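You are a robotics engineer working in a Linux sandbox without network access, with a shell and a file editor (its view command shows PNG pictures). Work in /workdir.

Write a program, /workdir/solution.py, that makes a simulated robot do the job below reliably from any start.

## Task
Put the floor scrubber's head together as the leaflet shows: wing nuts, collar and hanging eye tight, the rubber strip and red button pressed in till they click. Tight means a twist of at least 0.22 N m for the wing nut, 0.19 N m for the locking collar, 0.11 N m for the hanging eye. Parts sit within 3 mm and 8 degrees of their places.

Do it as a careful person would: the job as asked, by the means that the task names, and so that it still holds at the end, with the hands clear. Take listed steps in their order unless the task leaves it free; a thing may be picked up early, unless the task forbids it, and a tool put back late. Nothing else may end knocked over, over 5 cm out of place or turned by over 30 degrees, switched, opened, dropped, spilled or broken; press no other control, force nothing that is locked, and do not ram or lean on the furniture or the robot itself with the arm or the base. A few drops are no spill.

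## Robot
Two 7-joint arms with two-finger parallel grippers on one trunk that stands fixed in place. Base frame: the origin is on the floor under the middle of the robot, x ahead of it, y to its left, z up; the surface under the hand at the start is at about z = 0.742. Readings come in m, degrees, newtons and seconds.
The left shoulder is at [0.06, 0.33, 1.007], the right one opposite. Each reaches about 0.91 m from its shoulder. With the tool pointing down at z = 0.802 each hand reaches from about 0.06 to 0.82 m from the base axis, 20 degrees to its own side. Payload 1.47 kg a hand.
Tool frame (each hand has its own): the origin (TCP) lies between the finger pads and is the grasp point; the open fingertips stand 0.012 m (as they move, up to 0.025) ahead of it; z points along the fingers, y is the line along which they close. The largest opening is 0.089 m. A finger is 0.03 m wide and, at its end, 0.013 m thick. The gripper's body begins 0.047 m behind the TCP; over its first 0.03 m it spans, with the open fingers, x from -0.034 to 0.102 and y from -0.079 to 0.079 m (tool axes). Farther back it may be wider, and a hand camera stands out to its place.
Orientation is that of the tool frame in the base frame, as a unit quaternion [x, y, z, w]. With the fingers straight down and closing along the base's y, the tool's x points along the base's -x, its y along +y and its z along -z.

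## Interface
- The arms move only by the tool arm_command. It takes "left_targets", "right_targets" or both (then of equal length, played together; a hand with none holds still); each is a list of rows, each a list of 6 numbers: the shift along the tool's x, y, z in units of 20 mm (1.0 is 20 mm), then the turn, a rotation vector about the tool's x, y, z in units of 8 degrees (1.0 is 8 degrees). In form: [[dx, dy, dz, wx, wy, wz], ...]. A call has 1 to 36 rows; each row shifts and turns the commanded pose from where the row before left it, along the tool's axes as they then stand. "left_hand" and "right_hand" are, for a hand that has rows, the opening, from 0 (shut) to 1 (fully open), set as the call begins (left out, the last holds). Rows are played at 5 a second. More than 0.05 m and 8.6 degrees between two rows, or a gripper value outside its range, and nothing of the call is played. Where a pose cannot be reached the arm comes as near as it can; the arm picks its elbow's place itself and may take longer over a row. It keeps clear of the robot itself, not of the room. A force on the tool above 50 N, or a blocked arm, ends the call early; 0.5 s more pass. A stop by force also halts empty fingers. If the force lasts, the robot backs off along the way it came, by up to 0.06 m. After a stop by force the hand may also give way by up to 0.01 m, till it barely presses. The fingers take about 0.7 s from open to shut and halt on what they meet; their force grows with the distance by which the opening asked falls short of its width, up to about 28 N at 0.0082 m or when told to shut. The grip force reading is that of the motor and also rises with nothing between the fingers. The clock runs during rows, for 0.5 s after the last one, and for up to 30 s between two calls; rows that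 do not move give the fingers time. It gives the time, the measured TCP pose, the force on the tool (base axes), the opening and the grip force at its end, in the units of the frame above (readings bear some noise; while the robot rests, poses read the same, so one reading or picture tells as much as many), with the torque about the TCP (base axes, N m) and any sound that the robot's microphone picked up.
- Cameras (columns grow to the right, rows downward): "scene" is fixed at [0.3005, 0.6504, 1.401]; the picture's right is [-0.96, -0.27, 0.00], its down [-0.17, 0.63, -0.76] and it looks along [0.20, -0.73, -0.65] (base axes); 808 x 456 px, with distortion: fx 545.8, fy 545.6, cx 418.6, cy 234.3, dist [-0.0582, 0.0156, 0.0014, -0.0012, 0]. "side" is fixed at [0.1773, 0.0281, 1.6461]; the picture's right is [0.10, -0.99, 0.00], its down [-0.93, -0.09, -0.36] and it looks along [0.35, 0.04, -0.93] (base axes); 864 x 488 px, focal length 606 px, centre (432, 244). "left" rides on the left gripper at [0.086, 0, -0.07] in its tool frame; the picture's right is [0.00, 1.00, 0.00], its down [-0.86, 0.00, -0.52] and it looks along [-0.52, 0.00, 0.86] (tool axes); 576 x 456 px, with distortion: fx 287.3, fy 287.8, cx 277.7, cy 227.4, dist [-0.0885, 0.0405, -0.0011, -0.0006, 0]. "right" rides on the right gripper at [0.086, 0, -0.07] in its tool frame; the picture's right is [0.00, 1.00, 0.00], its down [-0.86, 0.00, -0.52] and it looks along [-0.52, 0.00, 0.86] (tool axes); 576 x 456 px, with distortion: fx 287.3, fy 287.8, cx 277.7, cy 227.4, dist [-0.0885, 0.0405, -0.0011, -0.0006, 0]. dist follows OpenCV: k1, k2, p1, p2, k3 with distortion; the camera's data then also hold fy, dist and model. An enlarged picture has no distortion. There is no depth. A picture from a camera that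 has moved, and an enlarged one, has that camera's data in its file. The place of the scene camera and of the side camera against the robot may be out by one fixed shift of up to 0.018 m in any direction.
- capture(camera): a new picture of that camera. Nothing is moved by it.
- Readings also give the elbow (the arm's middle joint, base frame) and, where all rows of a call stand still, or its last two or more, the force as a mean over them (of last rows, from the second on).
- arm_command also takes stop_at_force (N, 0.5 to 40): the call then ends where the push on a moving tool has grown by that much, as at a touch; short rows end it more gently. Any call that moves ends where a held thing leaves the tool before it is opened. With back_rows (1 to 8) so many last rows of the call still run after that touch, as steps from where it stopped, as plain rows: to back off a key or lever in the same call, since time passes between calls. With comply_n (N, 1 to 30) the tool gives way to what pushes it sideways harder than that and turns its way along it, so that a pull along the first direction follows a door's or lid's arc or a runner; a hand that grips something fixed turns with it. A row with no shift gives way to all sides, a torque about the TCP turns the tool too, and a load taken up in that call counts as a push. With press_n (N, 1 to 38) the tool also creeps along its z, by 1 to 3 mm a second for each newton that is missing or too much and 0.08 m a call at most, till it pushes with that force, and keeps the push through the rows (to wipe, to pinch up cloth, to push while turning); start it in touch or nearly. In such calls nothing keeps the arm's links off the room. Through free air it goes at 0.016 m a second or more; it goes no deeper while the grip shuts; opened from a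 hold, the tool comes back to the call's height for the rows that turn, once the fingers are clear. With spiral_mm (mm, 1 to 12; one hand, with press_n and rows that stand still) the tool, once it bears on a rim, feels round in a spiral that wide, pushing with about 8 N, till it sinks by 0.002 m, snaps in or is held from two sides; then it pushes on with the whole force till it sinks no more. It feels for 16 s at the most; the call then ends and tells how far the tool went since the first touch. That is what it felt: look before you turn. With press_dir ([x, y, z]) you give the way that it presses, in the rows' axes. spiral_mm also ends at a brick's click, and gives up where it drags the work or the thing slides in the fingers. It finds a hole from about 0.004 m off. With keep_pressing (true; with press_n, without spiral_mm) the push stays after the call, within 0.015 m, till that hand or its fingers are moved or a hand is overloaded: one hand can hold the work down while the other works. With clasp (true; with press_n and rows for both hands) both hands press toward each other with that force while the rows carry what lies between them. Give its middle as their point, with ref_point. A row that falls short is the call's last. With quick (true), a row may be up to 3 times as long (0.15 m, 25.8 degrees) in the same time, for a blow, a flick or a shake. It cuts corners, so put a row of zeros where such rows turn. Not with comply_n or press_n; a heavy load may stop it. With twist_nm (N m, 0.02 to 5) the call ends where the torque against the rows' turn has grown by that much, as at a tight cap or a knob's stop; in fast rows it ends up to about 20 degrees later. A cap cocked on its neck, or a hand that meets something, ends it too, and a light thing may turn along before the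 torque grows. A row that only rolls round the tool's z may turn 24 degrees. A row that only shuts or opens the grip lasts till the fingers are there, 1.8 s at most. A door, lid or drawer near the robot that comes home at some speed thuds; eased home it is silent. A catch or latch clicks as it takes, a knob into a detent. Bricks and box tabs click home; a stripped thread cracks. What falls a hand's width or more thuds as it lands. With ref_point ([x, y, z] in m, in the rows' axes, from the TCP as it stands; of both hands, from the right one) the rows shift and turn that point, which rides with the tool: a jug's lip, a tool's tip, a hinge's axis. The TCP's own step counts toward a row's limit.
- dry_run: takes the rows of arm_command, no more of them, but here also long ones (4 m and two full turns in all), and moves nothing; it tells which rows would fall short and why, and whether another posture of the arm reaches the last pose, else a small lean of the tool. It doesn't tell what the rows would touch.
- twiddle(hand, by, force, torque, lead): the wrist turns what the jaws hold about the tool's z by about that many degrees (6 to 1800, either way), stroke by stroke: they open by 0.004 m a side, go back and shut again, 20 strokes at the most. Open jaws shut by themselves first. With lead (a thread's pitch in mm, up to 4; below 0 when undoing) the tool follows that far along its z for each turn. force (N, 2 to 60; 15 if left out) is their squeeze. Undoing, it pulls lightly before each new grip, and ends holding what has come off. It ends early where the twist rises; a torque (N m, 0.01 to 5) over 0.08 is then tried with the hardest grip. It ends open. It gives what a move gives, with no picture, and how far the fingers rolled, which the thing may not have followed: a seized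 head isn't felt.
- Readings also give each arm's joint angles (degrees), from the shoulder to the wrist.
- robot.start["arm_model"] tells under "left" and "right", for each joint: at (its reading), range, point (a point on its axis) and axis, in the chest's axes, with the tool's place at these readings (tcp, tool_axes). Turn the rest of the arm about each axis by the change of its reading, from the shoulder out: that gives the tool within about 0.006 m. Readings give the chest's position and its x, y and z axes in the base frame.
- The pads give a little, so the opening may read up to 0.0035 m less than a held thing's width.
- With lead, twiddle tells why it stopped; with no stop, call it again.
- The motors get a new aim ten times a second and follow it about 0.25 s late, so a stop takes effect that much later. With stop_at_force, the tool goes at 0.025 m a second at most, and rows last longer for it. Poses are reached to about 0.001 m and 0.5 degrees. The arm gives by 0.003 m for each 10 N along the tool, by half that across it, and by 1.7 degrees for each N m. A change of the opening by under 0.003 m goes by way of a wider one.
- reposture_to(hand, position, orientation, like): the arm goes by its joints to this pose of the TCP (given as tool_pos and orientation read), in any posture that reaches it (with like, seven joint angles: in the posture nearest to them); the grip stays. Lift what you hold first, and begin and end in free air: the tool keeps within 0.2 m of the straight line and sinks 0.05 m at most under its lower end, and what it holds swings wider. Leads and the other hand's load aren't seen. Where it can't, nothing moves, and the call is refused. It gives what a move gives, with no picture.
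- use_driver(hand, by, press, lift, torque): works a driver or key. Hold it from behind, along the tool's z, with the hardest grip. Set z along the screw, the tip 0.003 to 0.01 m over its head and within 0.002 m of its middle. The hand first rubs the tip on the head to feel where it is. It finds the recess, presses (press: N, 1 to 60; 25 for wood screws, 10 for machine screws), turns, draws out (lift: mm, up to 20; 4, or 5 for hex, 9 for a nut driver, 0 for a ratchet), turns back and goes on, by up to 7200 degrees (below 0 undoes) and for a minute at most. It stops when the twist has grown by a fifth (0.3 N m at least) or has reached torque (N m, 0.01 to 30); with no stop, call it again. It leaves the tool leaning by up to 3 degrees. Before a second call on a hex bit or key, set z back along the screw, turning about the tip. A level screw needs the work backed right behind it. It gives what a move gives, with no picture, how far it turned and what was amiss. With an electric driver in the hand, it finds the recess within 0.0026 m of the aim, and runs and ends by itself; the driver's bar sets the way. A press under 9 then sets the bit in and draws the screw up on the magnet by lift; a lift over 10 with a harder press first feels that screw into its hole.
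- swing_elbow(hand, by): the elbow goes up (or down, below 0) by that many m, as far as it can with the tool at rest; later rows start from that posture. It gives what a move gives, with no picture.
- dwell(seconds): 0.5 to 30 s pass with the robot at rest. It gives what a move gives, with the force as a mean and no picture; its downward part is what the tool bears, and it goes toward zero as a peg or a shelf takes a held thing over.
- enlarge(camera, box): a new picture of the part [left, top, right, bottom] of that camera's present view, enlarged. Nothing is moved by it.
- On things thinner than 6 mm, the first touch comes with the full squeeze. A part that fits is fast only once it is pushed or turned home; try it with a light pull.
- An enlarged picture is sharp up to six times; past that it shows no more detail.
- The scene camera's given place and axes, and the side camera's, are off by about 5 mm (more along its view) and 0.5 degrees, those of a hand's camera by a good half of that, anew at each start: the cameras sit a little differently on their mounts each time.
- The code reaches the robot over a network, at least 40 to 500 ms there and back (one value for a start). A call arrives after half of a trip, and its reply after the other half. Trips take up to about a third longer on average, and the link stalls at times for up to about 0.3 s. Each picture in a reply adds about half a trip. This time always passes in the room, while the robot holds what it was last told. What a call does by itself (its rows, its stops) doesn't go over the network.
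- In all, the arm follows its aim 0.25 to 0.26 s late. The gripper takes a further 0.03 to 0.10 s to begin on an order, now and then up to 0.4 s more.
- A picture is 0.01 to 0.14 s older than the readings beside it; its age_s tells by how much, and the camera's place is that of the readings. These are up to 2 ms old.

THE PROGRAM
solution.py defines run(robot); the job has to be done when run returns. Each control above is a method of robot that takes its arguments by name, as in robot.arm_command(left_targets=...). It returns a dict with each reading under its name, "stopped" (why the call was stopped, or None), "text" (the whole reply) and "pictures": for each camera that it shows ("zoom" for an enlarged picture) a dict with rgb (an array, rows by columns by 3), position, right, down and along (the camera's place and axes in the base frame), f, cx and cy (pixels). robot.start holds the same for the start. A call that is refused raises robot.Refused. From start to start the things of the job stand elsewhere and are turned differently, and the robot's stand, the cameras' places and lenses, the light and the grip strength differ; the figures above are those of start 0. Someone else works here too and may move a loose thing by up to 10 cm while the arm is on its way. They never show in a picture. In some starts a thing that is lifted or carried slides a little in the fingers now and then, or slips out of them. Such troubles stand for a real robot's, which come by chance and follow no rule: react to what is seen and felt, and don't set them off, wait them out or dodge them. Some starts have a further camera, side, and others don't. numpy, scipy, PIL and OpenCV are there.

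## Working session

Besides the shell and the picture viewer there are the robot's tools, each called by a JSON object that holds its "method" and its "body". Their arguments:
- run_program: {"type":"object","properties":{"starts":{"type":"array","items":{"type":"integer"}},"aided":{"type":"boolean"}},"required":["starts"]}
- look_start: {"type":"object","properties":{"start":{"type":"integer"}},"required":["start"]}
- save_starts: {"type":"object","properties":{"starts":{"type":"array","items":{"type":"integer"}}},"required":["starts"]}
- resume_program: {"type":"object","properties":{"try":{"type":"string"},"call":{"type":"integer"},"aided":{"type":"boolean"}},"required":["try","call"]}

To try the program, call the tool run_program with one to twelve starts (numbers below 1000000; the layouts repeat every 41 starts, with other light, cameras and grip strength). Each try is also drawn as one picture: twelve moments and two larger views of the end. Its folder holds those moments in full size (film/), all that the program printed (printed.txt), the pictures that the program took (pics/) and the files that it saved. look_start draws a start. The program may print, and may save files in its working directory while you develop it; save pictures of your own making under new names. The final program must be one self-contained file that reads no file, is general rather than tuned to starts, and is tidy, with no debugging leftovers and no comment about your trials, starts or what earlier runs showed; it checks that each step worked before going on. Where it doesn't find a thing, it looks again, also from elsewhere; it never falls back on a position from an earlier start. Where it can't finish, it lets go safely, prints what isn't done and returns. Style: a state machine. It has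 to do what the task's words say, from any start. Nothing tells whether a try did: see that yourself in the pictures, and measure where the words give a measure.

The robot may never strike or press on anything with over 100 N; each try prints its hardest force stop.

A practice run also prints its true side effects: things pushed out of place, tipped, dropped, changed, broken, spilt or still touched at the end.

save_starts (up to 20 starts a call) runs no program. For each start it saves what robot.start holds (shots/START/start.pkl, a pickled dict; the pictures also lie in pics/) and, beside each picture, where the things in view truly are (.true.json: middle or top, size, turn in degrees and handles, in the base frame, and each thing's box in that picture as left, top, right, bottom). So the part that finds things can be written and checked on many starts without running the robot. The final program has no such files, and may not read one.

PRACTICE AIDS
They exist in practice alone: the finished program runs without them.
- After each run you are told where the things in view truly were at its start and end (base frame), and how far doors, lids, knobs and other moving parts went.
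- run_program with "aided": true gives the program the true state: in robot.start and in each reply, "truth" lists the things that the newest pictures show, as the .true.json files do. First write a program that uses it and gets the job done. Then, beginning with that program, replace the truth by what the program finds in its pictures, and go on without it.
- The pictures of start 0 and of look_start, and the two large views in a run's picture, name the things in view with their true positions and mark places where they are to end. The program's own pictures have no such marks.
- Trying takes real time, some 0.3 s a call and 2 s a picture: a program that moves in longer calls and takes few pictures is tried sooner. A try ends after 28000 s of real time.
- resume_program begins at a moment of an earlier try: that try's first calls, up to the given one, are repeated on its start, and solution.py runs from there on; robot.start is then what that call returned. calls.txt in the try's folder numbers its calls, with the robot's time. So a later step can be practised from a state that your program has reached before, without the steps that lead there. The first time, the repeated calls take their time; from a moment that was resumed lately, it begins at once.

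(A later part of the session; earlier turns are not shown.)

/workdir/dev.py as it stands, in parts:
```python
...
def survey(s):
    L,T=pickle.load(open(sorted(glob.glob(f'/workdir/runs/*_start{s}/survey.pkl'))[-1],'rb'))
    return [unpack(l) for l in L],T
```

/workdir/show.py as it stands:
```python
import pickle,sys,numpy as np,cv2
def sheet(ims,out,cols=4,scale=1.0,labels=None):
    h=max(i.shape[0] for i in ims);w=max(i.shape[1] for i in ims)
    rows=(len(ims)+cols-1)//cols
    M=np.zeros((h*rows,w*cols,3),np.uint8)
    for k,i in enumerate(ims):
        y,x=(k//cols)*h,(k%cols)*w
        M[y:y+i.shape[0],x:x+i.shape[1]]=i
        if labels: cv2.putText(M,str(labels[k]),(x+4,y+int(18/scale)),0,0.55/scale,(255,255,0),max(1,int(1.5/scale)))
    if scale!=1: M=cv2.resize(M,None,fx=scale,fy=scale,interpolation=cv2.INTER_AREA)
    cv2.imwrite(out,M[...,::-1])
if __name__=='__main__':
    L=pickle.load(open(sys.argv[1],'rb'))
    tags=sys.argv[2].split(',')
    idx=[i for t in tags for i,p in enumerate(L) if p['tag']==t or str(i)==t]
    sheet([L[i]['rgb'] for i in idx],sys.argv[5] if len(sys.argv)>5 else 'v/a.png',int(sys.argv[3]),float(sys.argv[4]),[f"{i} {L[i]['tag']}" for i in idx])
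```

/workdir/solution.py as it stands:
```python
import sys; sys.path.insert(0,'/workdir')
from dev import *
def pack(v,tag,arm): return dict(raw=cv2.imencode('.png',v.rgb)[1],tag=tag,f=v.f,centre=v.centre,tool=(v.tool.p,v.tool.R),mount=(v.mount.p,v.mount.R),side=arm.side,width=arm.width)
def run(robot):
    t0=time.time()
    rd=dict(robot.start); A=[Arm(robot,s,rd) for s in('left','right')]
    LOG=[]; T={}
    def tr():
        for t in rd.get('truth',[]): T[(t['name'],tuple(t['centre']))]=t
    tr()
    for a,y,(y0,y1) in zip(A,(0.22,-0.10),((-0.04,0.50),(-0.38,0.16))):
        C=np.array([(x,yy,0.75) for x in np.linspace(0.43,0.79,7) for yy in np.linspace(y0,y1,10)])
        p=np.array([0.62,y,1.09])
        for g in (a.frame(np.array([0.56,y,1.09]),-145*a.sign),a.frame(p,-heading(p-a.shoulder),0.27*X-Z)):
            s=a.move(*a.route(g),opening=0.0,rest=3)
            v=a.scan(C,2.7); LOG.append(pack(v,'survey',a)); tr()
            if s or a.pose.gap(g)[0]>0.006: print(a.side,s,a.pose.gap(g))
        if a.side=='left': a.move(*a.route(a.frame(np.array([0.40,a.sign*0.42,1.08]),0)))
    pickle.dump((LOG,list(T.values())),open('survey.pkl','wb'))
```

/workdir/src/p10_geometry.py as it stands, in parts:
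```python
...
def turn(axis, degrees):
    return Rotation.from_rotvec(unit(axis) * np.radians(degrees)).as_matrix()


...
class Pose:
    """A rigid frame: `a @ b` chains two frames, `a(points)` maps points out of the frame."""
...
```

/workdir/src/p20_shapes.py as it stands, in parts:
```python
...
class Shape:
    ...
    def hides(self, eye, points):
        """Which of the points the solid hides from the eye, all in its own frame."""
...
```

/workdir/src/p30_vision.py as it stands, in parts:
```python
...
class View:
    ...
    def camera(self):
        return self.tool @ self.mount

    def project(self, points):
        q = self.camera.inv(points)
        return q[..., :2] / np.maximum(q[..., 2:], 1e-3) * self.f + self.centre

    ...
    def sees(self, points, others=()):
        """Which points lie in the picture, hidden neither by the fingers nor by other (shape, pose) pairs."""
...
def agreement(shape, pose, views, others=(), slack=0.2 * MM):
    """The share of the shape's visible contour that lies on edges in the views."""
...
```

View /workdir/v/a.png

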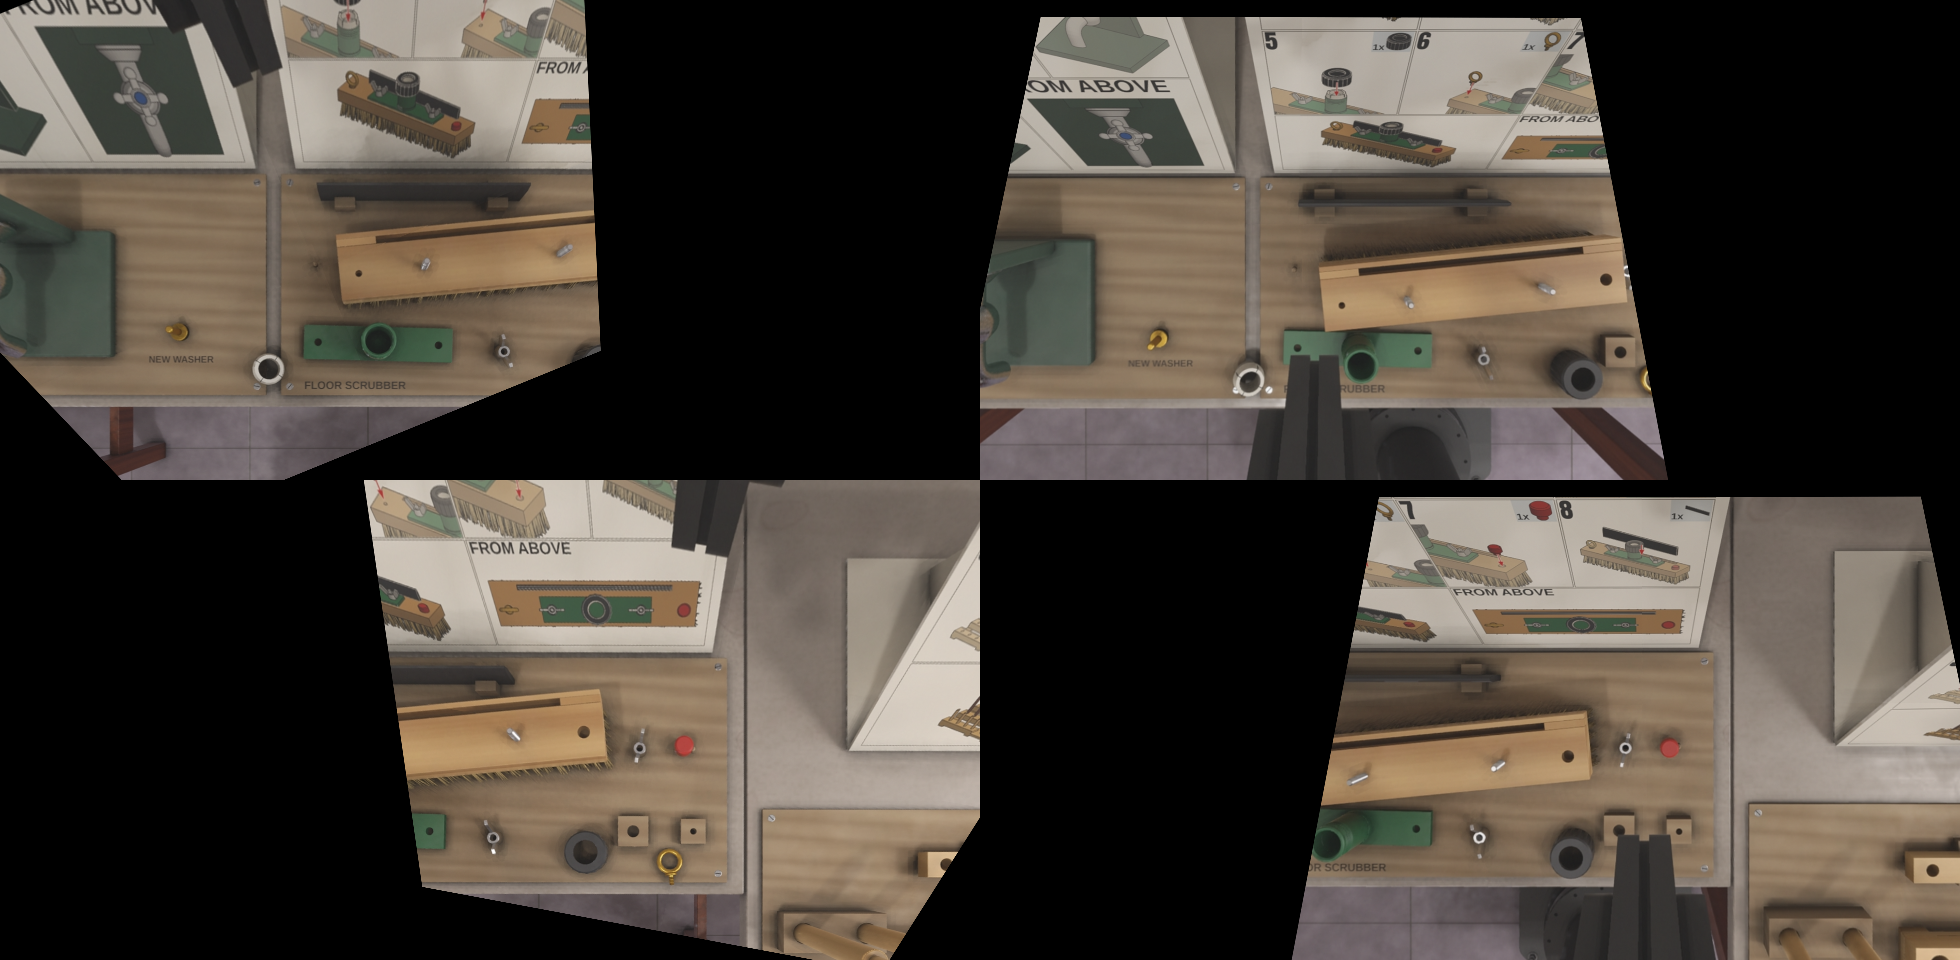

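```bash
cd /workdir; sed -i 's/0.27\*X-Z/0.1*X-Z/; s/p=np.array(\[0.62,y,1.09\])/p=np.array([0.62,y,1.08])/' solution.py
cat >> dev.py <<'E'
def ortho(v,z=.744,x0=.38,x1=.86,y0=-.42,y1=.56,px=0.001):
    ys,xs=np.meshgrid(np.arange(y1,y0,-px),np.arange(x1,x0,-px))
    P=np.stack([xs,ys,np.full_like(xs,z)],-1); return cv2.remap(v.rgb,v.project(P).astype(np.float32),None,cv2.INTER_LINEAR)
E
cat > t.py <<'E'
from dev import *
import json
seen={}
for s in range(30):
    TT=[t for f in glob.glob(f'shots/{s}/pics/*.true.json') for t in json.load(open(f))['things']]
    if glob.glob(f'runs/*_start{s}/survey.pkl'): TT+=survey(s)[1]
    S=[t for t in TT if t['name']=='rubber strip'][0]['centre']
    for t in TT:
        if t['name'] in ['scrubber block','socket plate','collet','wing nut','locking collar','rubber strip','colour button','hanging eye']: continue
        k=(t['name'],round((t['centre'][0]-S[0])*200)*5,round((t['centre'][1]-S[1])*200)*5,tuple(t['size']),t['yaw'],t['tilt'],tuple(t['foot_top_z'])); seen[k]=seen.get(k,0)+1
for k in sorted(seen): print(k,seen[k])
E
python t.py
```

```text
('brass headgear', -100, 375, (0.024, 0.028, 0.055), -90.0, 0, (0.835, 0.89)) 10
('chrome shroud', -100, 375, (0.034, 0.034, 0.031), -90.0, 0, (0.84, 0.871)) 18
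('cloth rail', -180, -640, (0.292, 0.024, 0.014), -90.0, 0, (0.752, 0.766)) 13
('cross handle', -100, 375, (0.058, 0.058, 0.019), -90.0, 0, (0.878, 0.897)) 38
('drainer frame', -335, -640, (0.3, 0.178, 0.032), -90.0, 0, (0.744, 0.776)) 9
('floor scrubber leaflet', 125, -85, (0.42, 0.193, 0.265), -90.0, 0, (0.74, 1.005)) 6
('new washer', -135, 240, (0.017, 0.017, 0.027), -90.0, 0, (0.744, 0.771)) 98
('rail post', -245, -440, (0.018, 0.018, 0.166), -90.0, 0, (0.744, 0.91)) 126
('rail post', -245, -380, (0.018, 0.018, 0.166), -90.0, 0, (0.744, 0.91)) 126
('short peg', -400, -435, (0.012, 0.012, 0.076), -90.0, 0, (0.744, 0.82)) 100
('short peg', -400, -380, (0.012, 0.012, 0.076), -90.0, 0, (0.744, 0.82)) 117
('short peg', -335, -435, (0.012, 0.012, 0.076), -90.0, 0, (0.744, 0.82)) 118
('short peg', -335, -380, (0.012, 0.012, 0.076), -90.0, 0, (0.744, 0.82)) 126
('tap stand', -100, 375, (0.14, 0.127, 0.098), -90.0, 0, (0.744, 0.842)) 5
```

{"method": "run_program", "body": {"starts": [4,19,21,27], "aided": true}}

```text
start 4: the program ran to its end; ended at 31 s after 25 calls; force stops 0; side effects: none; picture: runs/025_start4/film.png
truly, at the start (base frame, m): scrubber block middle [0.684, 0.034, 0.78], turned 86.0 degrees; socket plate middle [0.598, 0.098, 0.766], turned -91.0 degrees; collet middle [0.662, -0.174, 0.755], turned -177.0 degrees; wing nut middle [0.73, 0.288, 0.754], turned -46.0 degrees; wing nut middle [0.747, -0.107, 0.754], turned -88.0 degrees; locking collar middle [0.588, -0.034, 0.755], turned -36.0 degrees; rubber strip middle [0.76, 0.09, 0.76], turned -90.0 degrees; colour button middle [0.706, -0.15, 0.753], turned 51.0 degrees; hanging eye middle [0.588, -0.153, 0.763], turned 113.0 degrees; rail post middle [0.515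, -0.288, 0.827], turned -90.0 degrees; rail post middle [0.515, -0.348, 0.827], turned -90.0 degrees; short peg middle [0.425, -0.288, 0.782], turned -90.0 degrees; short peg middle [0.425, -0.345, 0.782], turned -90.0 degrees; short peg middle [0.36, -0.288, 0.782], turned -90.0 degrees; short peg middle [0.36, -0.345, 0.782], turned -90.0 degrees; cloth rail middle [0.58, -0.55, 0.759], turned -90.0 degrees
truly, at the end (base frame, m): scrubber block middle [0.684, 0.034, 0.78], turned 86.0 degrees; socket plate middle [0.598, 0.098, 0.766], turned -91.0 degrees; collet middle [0.662, -0.174, 0.755], turned -177.0 degrees; wing nut middle [0.73, 0.288, 0.754], turned -46.0 degrees; wing nut middle [0.747, -0.107, 0.754], turned -88.0 degrees; locking collar middle [0.588, -0.034, 0.755], turned -36.0 degrees; rubber strip middle [0.76, 0.09, 0.76], turned -90.0 degrees; colour button middle [0.706, -0.15, 0.753], turned 51.0 degrees; hanging eye middle [0.588, -0.153, 0.763], turned 113.0 degrees; cross handle middle [0.662, 0.465, 0.888], turned -90.0 degrees; rail post middle [0.515, -0.288, 0.827], turned -90.0 degrees; chrome shroud middle [0.662, 0.465, 0.855], turned -90.0 degrees; rail post middle [0.515, -0.348, 0.827], turned -90.0 degrees; floor scrubber leaflet middle [0.886, 0.005, 0.873], turned -90.0 degrees; short peg middle [0.425, -0.288, 0.782], turned -90.0 degrees; new washer middle [0.625, 0.33, 0.757], turned -90.0 degrees

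start 19: the program ran to its end; ended at 37 s after 25 calls; force stops 0; side effects: none; picture: runs/025_start19/film.png
truly, at the start (base frame, m): scrubber block middle [0.596, -0.033, 0.78], turned -88.0 degrees; socket plate middle [0.592, 0.232, 0.766], turned -6.0 degrees; collet middle [0.546, -0.212, 0.755], turned 5.0 degrees; wing nut middle [0.466, 0.008, 0.754], turned 69.0 degrees; wing nut middle [0.605, -0.242, 0.754], turned 32.0 degrees; locking collar middle [0.517, -0.089, 0.755], turned 33.0 degrees; rubber strip middle [0.66, 0.04, 0.76], turned -90.0 degrees; colour button middle [0.543, 0.138, 0.753], turned 178.0 degrees; hanging eye middle [0.499, -0.195, 0.763], turned 6.0 degrees; rail post middle [0.415, -0.338, 0.827], turned -90.0 degrees; rail post middle [0.415, -0.398, 0.827], turned -90.0 degrees; short peg middle [0.325, -0.338, 0.782], turned -90.0 degrees; short peg middle [0.26, -0.338, 0.782], turned -90.0 degrees; short peg middle [0.325, -0.395, 0.782], turned -90.0 degrees; short peg middle [0.26, -0.395, 0.782], turned -90.0 degrees; new washer middle [0.525, 0.28, 0.757], turned -90.0 degrees
truly, at the end (base frame, m): scrubber block middle [0.596, -0.033, 0.78], turned -88.0 degrees; socket plate middle [0.592, 0.232, 0.766], turned -6.0 degrees; collet middle [0.546, -0.212, 0.755], turned 5.0 degrees; wing nut middle [0.466, 0.008, 0.754], turned 69.0 degrees; wing nut middle [0.605, -0.242, 0.754], turned 32.0 degrees; locking collar middle [0.517, -0.089, 0.755], turned 33.0 degrees; rubber strip middle [0.66, 0.04, 0.76], turned -90.0 degrees; colour button middle [0.543, 0.138, 0.753], turned 178.0 degrees; hanging eye middle [0.499, -0.195, 0.763], turned 6.0 degrees; cross handle middle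 [0.562, 0.415, 0.888], turned -90.0 degrees; chrome shroud middle [0.562, 0.415, 0.855], turned -90.0 degrees; floor scrubber leaflet middle [0.786, -0.045, 0.873], turned -90.0 degrees; tap stand middle [0.56, 0.415, 0.793], turned -90.0 degrees; new washer middle [0.525, 0.28, 0.757], turned -90.0 degrees; scrap dish middle [0.545, 0.57, 0.755], turned -90.0 degrees; rail post middle [0.415, -0.338, 0.827], turned -90.0 degrees

start 21: the program ran to its end; ended at 29 s after 25 calls; force stops 0; side effects: none; picture: runs/025_start21/film.png
truly, at the start (base frame, m): scrubber block middle [0.697, 0.134, 0.78], turned -90.0 degrees; socket plate middle [0.614, 0.322, 0.766], turned 81.0 degrees; collet middle [0.625, 0.069, 0.755], turned -44.0 degrees; wing nut middle [0.688, 0.376, 0.754], turned 140.0 degrees; wing nut middle [0.662, -0.047, 0.754], turned -103.0 degrees; locking collar middle [0.739, -0.104, 0.755], turned -77.0 degrees; rubber strip middle [0.76, 0.19, 0.76], turned -90.0 degrees; colour button middle [0.621, 0.146, 0.753], turned 171.0 degrees; hanging eye middle [0.573, -0.086, 0.749], turned 89.0 degrees; rail post middle [0.515, -0.188, 0.827], turned -90.0 degrees; short peg middle [0.36, -0.188, 0.782], turned -90.0 degrees; short peg middle [0.425, -0.188, 0.782], turned -90.0 degrees; rail post middle [0.515, -0.248, 0.827], turned -90.0 degrees; new washer middle [0.625, 0.43, 0.757], turned -90.0 degrees; short peg middle [0.36, -0.245, 0.782], turned -90.0 degrees; short peg middle [0.425, -0.245, 0.782], turned -90.0 degrees
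truly, at the end (base frame, m): scrubber block middle [0.697, 0.134, 0.78], turned -90.0 degrees; socket plate middle [0.614, 0.322, 0.766], turned 81.0 degrees; collet middle [0.625, 0.069, 0.755], turned -44.0 degrees; wing nut middle [0.688, 0.376, 0.754], turned 140.0 degrees; wing nut middle [0.662, -0.047, 0.754], turned -103.0 degrees; locking collar middle [0.739, -0.104, 0.755], turned -77.0 degrees; rubber strip middle [0.76, 0.19, 0.76], turned -90.0 degrees; colour button middle [0.621, 0.146, 0.753], turned 171.0 degrees; hanging eye middle [0.573, -0.086, 0.749], turned 89.0 degrees; rail post middle [0.515, -0.188, 0.827], turned -90.0 degrees; rail post middle [0.515, -0.248, 0.827], turned -90.0 degrees; cross handle middle [0.662, 0.565, 0.888], turned -90.0 degrees; short peg middle [0.425, -0.188, 0.782], turned -90.0 degrees; chrome shroud middle [0.662, 0.565, 0.855], turned -90.0 degrees; brass headgear middle [0.662, 0.565, 0.863], turned -90.0 degrees; short peg middle [0.425, -0.245, 0.782], turned -90.0 degrees

start 27: the program ran to its end; ended at 41 s after 26 calls; force stops 0; side effects: none; picture: runs/025_start27/film.png
truly, at the start (base frame, m): scrubber block middle [0.593, -0.08, 0.78], turned -91.0 degrees; socket plate middle [0.556, 0.181, 0.766], turned 85.0 degrees; collet middle [0.5, -0.111, 0.755], turned 152.0 degrees; wing nut middle [0.65, 0.222, 0.754], turned 55.0 degrees; wing nut middle [0.611, -0.296, 0.75], turned 154.0 degrees; locking collar middle [0.47, -0.286, 0.755], turned -76.0 degrees; rubber strip middle [0.66, 0.04, 0.76], turned -90.0 degrees; colour button middle [0.528, 0.001, 0.753], turned -28.0 degrees; hanging eye middle [0.541, -0.254, 0.749], turned 176.0 degrees;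 rail post middle [0.415, -0.338, 0.827], turned -90.0 degrees; rail post middle [0.415, -0.398, 0.827], turned -90.0 degrees; short peg middle [0.325, -0.338, 0.782], turned -90.0 degrees; short peg middle [0.325, -0.395, 0.782], turned -90.0 degrees; short peg middle [0.26, -0.338, 0.782], turned -90.0 degrees; short peg middle [0.26, -0.395, 0.782], turned -90.0 degrees; cloth rail middle [0.48, -0.6, 0.759], turned -90.0 degrees
truly, at the end (base frame, m): scrubber block middle [0.593, -0.08, 0.78], turned -91.0 degrees; socket plate middle [0.556, 0.181, 0.766], turned 85.0 degrees; collet middle [0.5, -0.111, 0.755], turned 152.0 degrees; wing nut middle [0.65, 0.222, 0.754], turned 55.0 degrees; wing nut middle [0.611, -0.296, 0.75], turned 154.0 degrees; locking collar middle [0.47, -0.286, 0.755], turned -76.0 degrees; rubber strip middle [0.66, 0.04, 0.76], turned -90.0 degrees; colour button middle [0.528, 0.001, 0.753], turned -28.0 degrees; hanging eye middle [0.541, -0.254, 0.749], turned 176.0 degrees; cross handle middle [0.562, 0.415, 0.888], turned -90.0 degrees; chrome shroud middle [0.562, 0.415, 0.855], turned -90.0 degrees; floor scrubber leaflet middle [0.786, -0.045, 0.873], turned -90.0 degrees; tap stand middle [0.56, 0.415, 0.793], turned -90.0 degrees; new washer middle [0.525, 0.28, 0.757], turned -90.0 degrees; scrap dish middle [0.545, 0.57, 0.755], turned -90.0 degrees; rail post middle [0.415, -0.338, 0.827], turned -90.0 degrees
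```

```bash
cd /workdir; cat > t.py <<'E'
from dev import *
V,T=survey(27)
S=[t for t in T if t['name']=='rubber strip'][0]['centre']
ims=[]
for k,(y0,y1) in ((0,(-.1,.48)),(1,(-.1,.48)),(2,(-.50,.08)),(3,(-.50,.08))):
    x0,x1=S[0]-.28,S[0]+.06
    im=ortho(V[k],.744,x0,x1,S[1]+y0,S[1]+y1,0.0006)
    for g in np.arange(-50,51,5):
        c=int((y1-g/100)/.0006); r=int((.06-g/100)/.0006)
        cv2.line(im,(c,0),(c,12),(255,255,0)); cv2.putText(im,str(g*10),(c+2,22),0,.4,(255,255,0)); cv2.line(im,(0,r),(12,r),(255,255,0)); cv2.putText(im,str(g*10),(14,r+4),0,.4,(255,255,0))
    ims.append(im)
sheet(ims,'v/a.png',2,1)
E
python t.py
```

```text
(no output)
```

View /workdir/v/a.png

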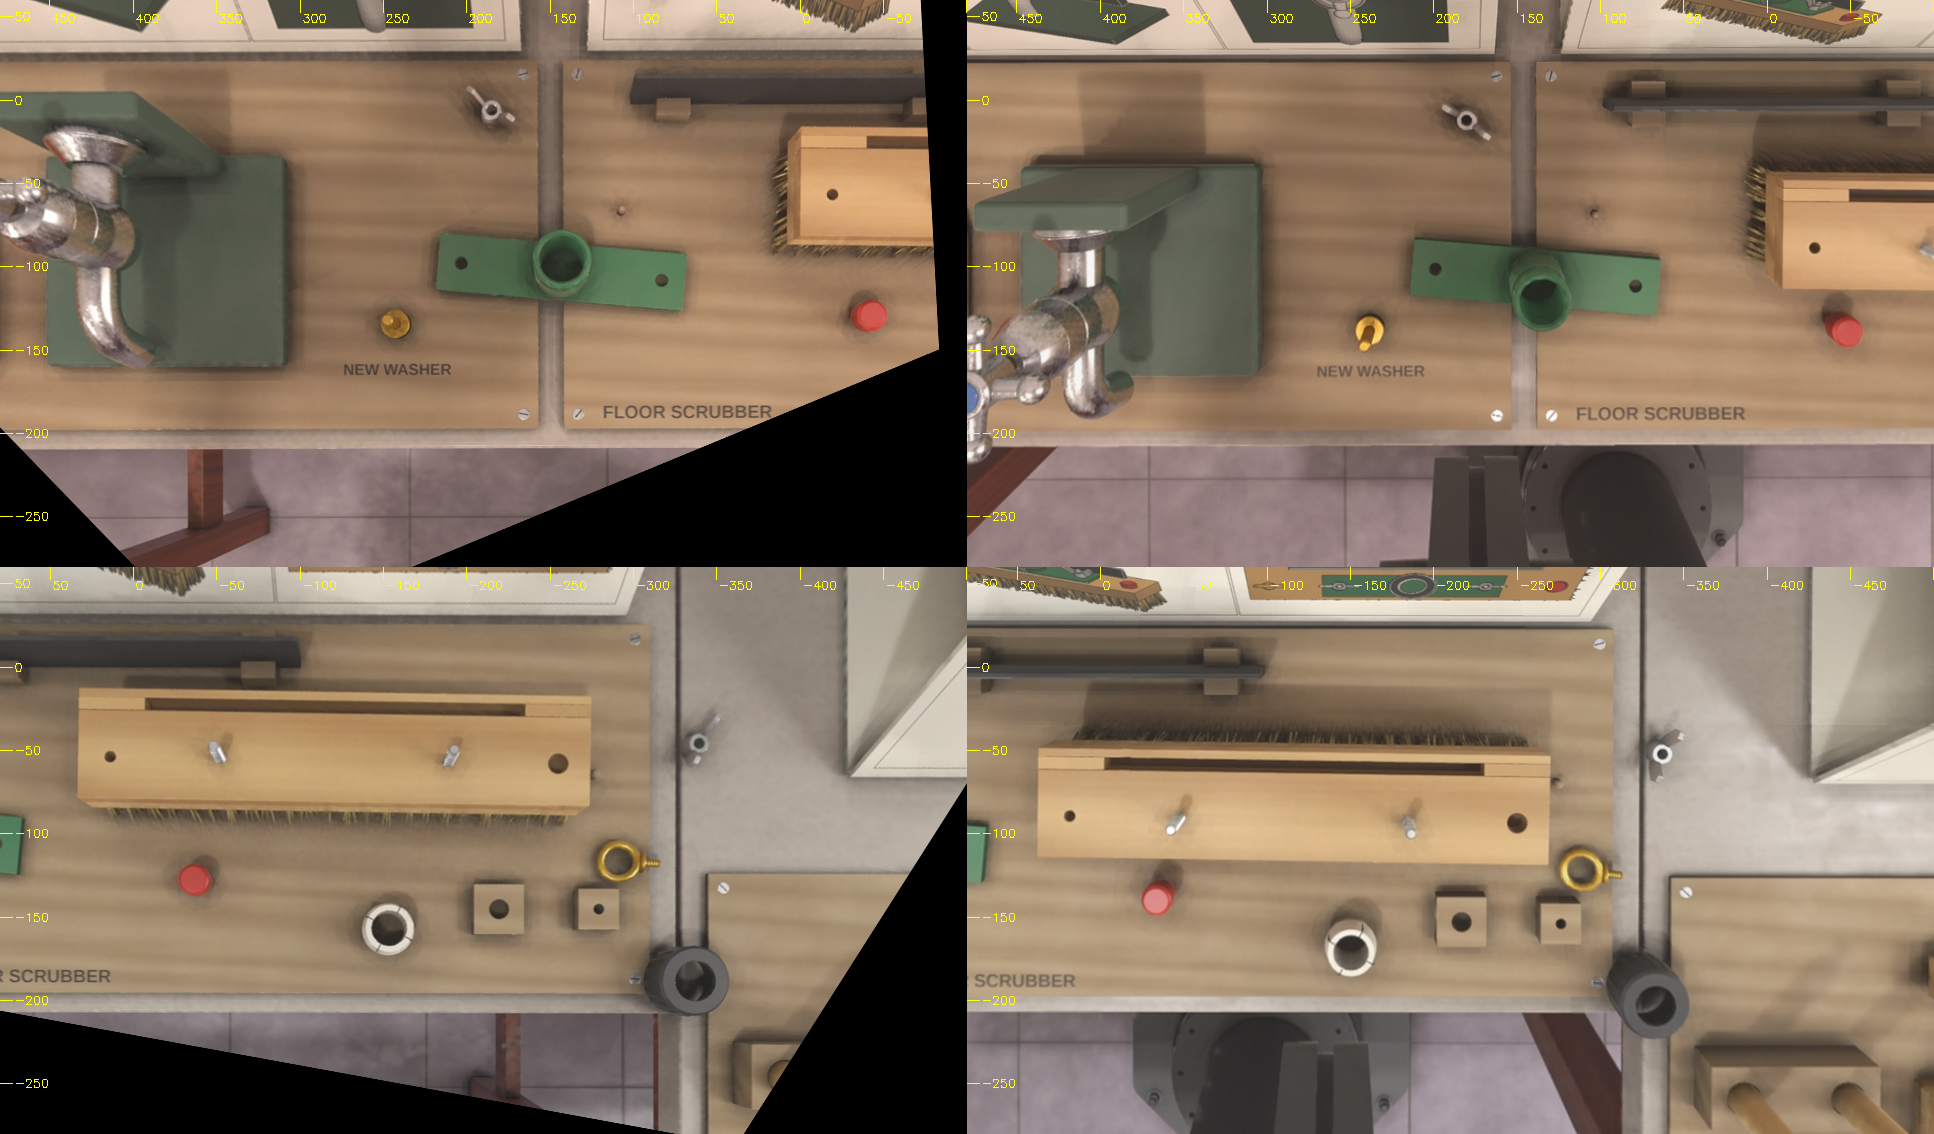

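```bash
cd /workdir
cat > t.py <<'E'
from dev import *
SH={'socket plate':PLATE,'collet':COLLET,'wing nut':NUT,'locking collar':COLLAR,'rubber strip':STRIP,'colour button':BUTTON,'hanging eye':EYE,'scrubber block':BLOCK}
R={}
for s in (0,4,5,7,8,9,19,21,27,29):
    V,T=survey(s)
    S=np.array([t for t in T if t['name']=='rubber strip'][0]['centre'])
    G=np.array([(S[0]+x,S[1]+y,.744) for x in np.arange(-.19,.02,.01) for y in np.arange(-.30,.13,.01)])
    def col(v,P):
        P=P[v.sees(P)]; px=v.project(P).round().astype(int); c=v.rgb[px[:,1],px[:,0]].astype(float); c=c[c.sum(1)>0]
        l=np.log(c+8); return np.c_[l.mean(1),l[:,0]-l[:,1],l[:,1]-l[:,2]]
    W=[np.median(col(v,G),0) for v in V]; print(s,np.array(W).round(2).tolist())
    for v,w in zip(V,W):
        c=col(v,np.array([(S[0]+x,S[1]+y,.74) for x in np.arange(-.1,.02,.01) for y in np.arange(-.41,-.33,.01)]))
        if len(c)>20: R.setdefault('table',[]).append(c-w)
        R.setdefault('wood',[]).append(col(v,G)-w)
    for t in T:
        if t['name'] in SH and t['tilt']==0:
            sh=SH[t['name']]; P=Pose([*t['centre'][:2],.796 if sh is BLOCK else t['foot_top_z'][0]],turn(Z,t['yaw']))
            for v,w in zip(V,W):
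                if not v.sees(P(sh.centre)[None])[0]: continue
                Q=fit(sh,P,[v],LEVEL,(3,2,1,.5))
                if agreement(sh,Q,[v],slack=.5e-3)<.4: continue
                tri=sh.triangles; ar=np.linalg.norm(np.cross(tri[:,1]-tri[:,0],tri[:,2]-tri[:,0]),axis=1)
                k=np.random.choice(len(tri),300,p=ar/ar.sum()); pts=(tri[k]*np.random.dirichlet([1,1,1],300)[...,None]).sum(1)
                pts=pts[~sh.hides(Q.inv(v.camera.p),pts)]
                R.setdefault(t['name'],[]).append(col(v,Q(pts))-w)
for n,c in R.items():
    m=np.array([np.median(x,0) for x in c if len(x)]); c=np.concatenate(c)
    print('%-15s'%n,len(m),'pix 15/50/85',np.percentile(c,[15,50,85],axis=0).T.round(2).tolist(),' medians range',np.percentile(m,[3,97],axis=0).T.round(2).tolist())
E
python t.py
```

```text
0 [[4.83, 0.11, 0.15], [4.73, 0.11, 0.15], [4.96, 0.11, 0.17], [4.98, 0.11, 0.16]]
4 [[4.83, 0.12, 0.17], [4.86, 0.12, 0.16], [4.86, 0.09, 0.16], [4.87, 0.09, 0.15]]
5 [[4.61, 0.14, 0.22], [4.56, 0.15, 0.21], [4.88, 0.17, 0.22], [4.75, 0.17, 0.21]]
7 [[4.65, 0.13, 0.18], [4.66, 0.13, 0.17], [4.82, 0.1, 0.15], [4.92, 0.1, 0.15]]
8 [[4.79, 0.14, 0.18], [4.79, 0.14, 0.17], [4.98, 0.16, 0.2], [5.01, 0.15, 0.2]]
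9 [[4.64, 0.16, 0.21], [4.68, 0.16, 0.2], [4.81, 0.17, 0.21], [4.71, 0.17, 0.21]]
19 [[4.8, 0.16, 0.22], [4.78, 0.16, 0.21], [4.73, 0.2, 0.24], [4.72, 0.2, 0.23]]
21 [[4.97, 0.13, 0.18], [4.85, 0.12, 0.16], [4.88, 0.11, 0.2], [4.85, 0.11, 0.19]]
27 [[4.93, 0.21, 0.24], [4.94, 0.21, 0.24], [4.92, 0.15, 0.22], [4.99, 0.15, 0.21]]
29 [[4.9, 0.13, 0.21], [4.81, 0.13, 0.2], [4.95, 0.14, 0.21], [4.96, 0.15, 0.21]]
wood            40 pix 15/50/85 [[-0.41, 0.0, 0.17], [-0.03, 0.0, 0.04], [-0.03, 0.0, 0.1]]  medians range [[-0.0, 0.0], [0.0, 0.0], [0.0, 0.0]]
table           21 pix 15/50/85 [[0.04, 0.21, 0.28], [-0.1, -0.09, -0.08], [-0.16, -0.15, -0.13]]  medians range [[0.16, 0.32], [-0.1, -0.08], [-0.16, -0.14]]
scrubber block  34 pix 15/50/85 [[-0.19, 0.12, 0.26], [0.02, 0.05, 0.09], [0.06, 0.1, 0.14]]  medians range [[0.03, 0.29], [0.03, 0.07], [0.07, 0.13]]
socket plate    29 pix 15/50/85 [[-0.77, -0.38, -0.14], [-0.51, -0.44, -0.29], [-0.01, 0.03, 0.07]]  medians range [[-0.53, -0.19], [-0.51, -0.38], [0.0, 0.06]]
collet          21 pix 15/50/85 [[-0.41, 0.03, 0.46], [-0.12, -0.1, -0.06], [-0.15, -0.12, -0.08]]  medians range [[-0.17, 0.23], [-0.11, -0.08], [-0.14, -0.09]]
wing nut        30 pix 15/50/85 [[-0.45, -0.19, 0.2], [-0.12, -0.07, -0.02], [-0.18, -0.13, -0.03]]  medians range [[-0.32, 0.02], [-0.1, -0.03], [-0.16, -0.07]]
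locking collar  23 pix 15/50/85 [[-0.85, -0.54, -0.26], [-0.14, -0.1, -0.06], [-0.2, -0.16, -0.1]]  medians range [[-0.74, -0.46], [-0.12, -0.08], [-0.19, -0.13]]
rubber strip    30 pix 15/50/85 [[-0.79, -0.64, -0.46], [-0.12, -0.09, -0.05], [-0.19, -0.15, -0.1]]  medians range [[-0.82, -0.47], [-0.11, -0.07], [-0.19, -0.12]]
colour button   20 pix 15/50/85 [[-0.52, -0.29, -0.11], [0.31, 0.55, 0.7], [-0.15, -0.08, -0.03]]  medians range [[-0.38, -0.19], [0.42, 0.69], [-0.1, -0.05]]
hanging eye     10 pix 15/50/85 [[-0.51, -0.33, -0.08], [0.03, 0.09, 0.15], [0.1, 0.31, 0.47]]  medians range [[-0.47, -0.22], [0.07, 0.12], [0.27, 0.36]]
```

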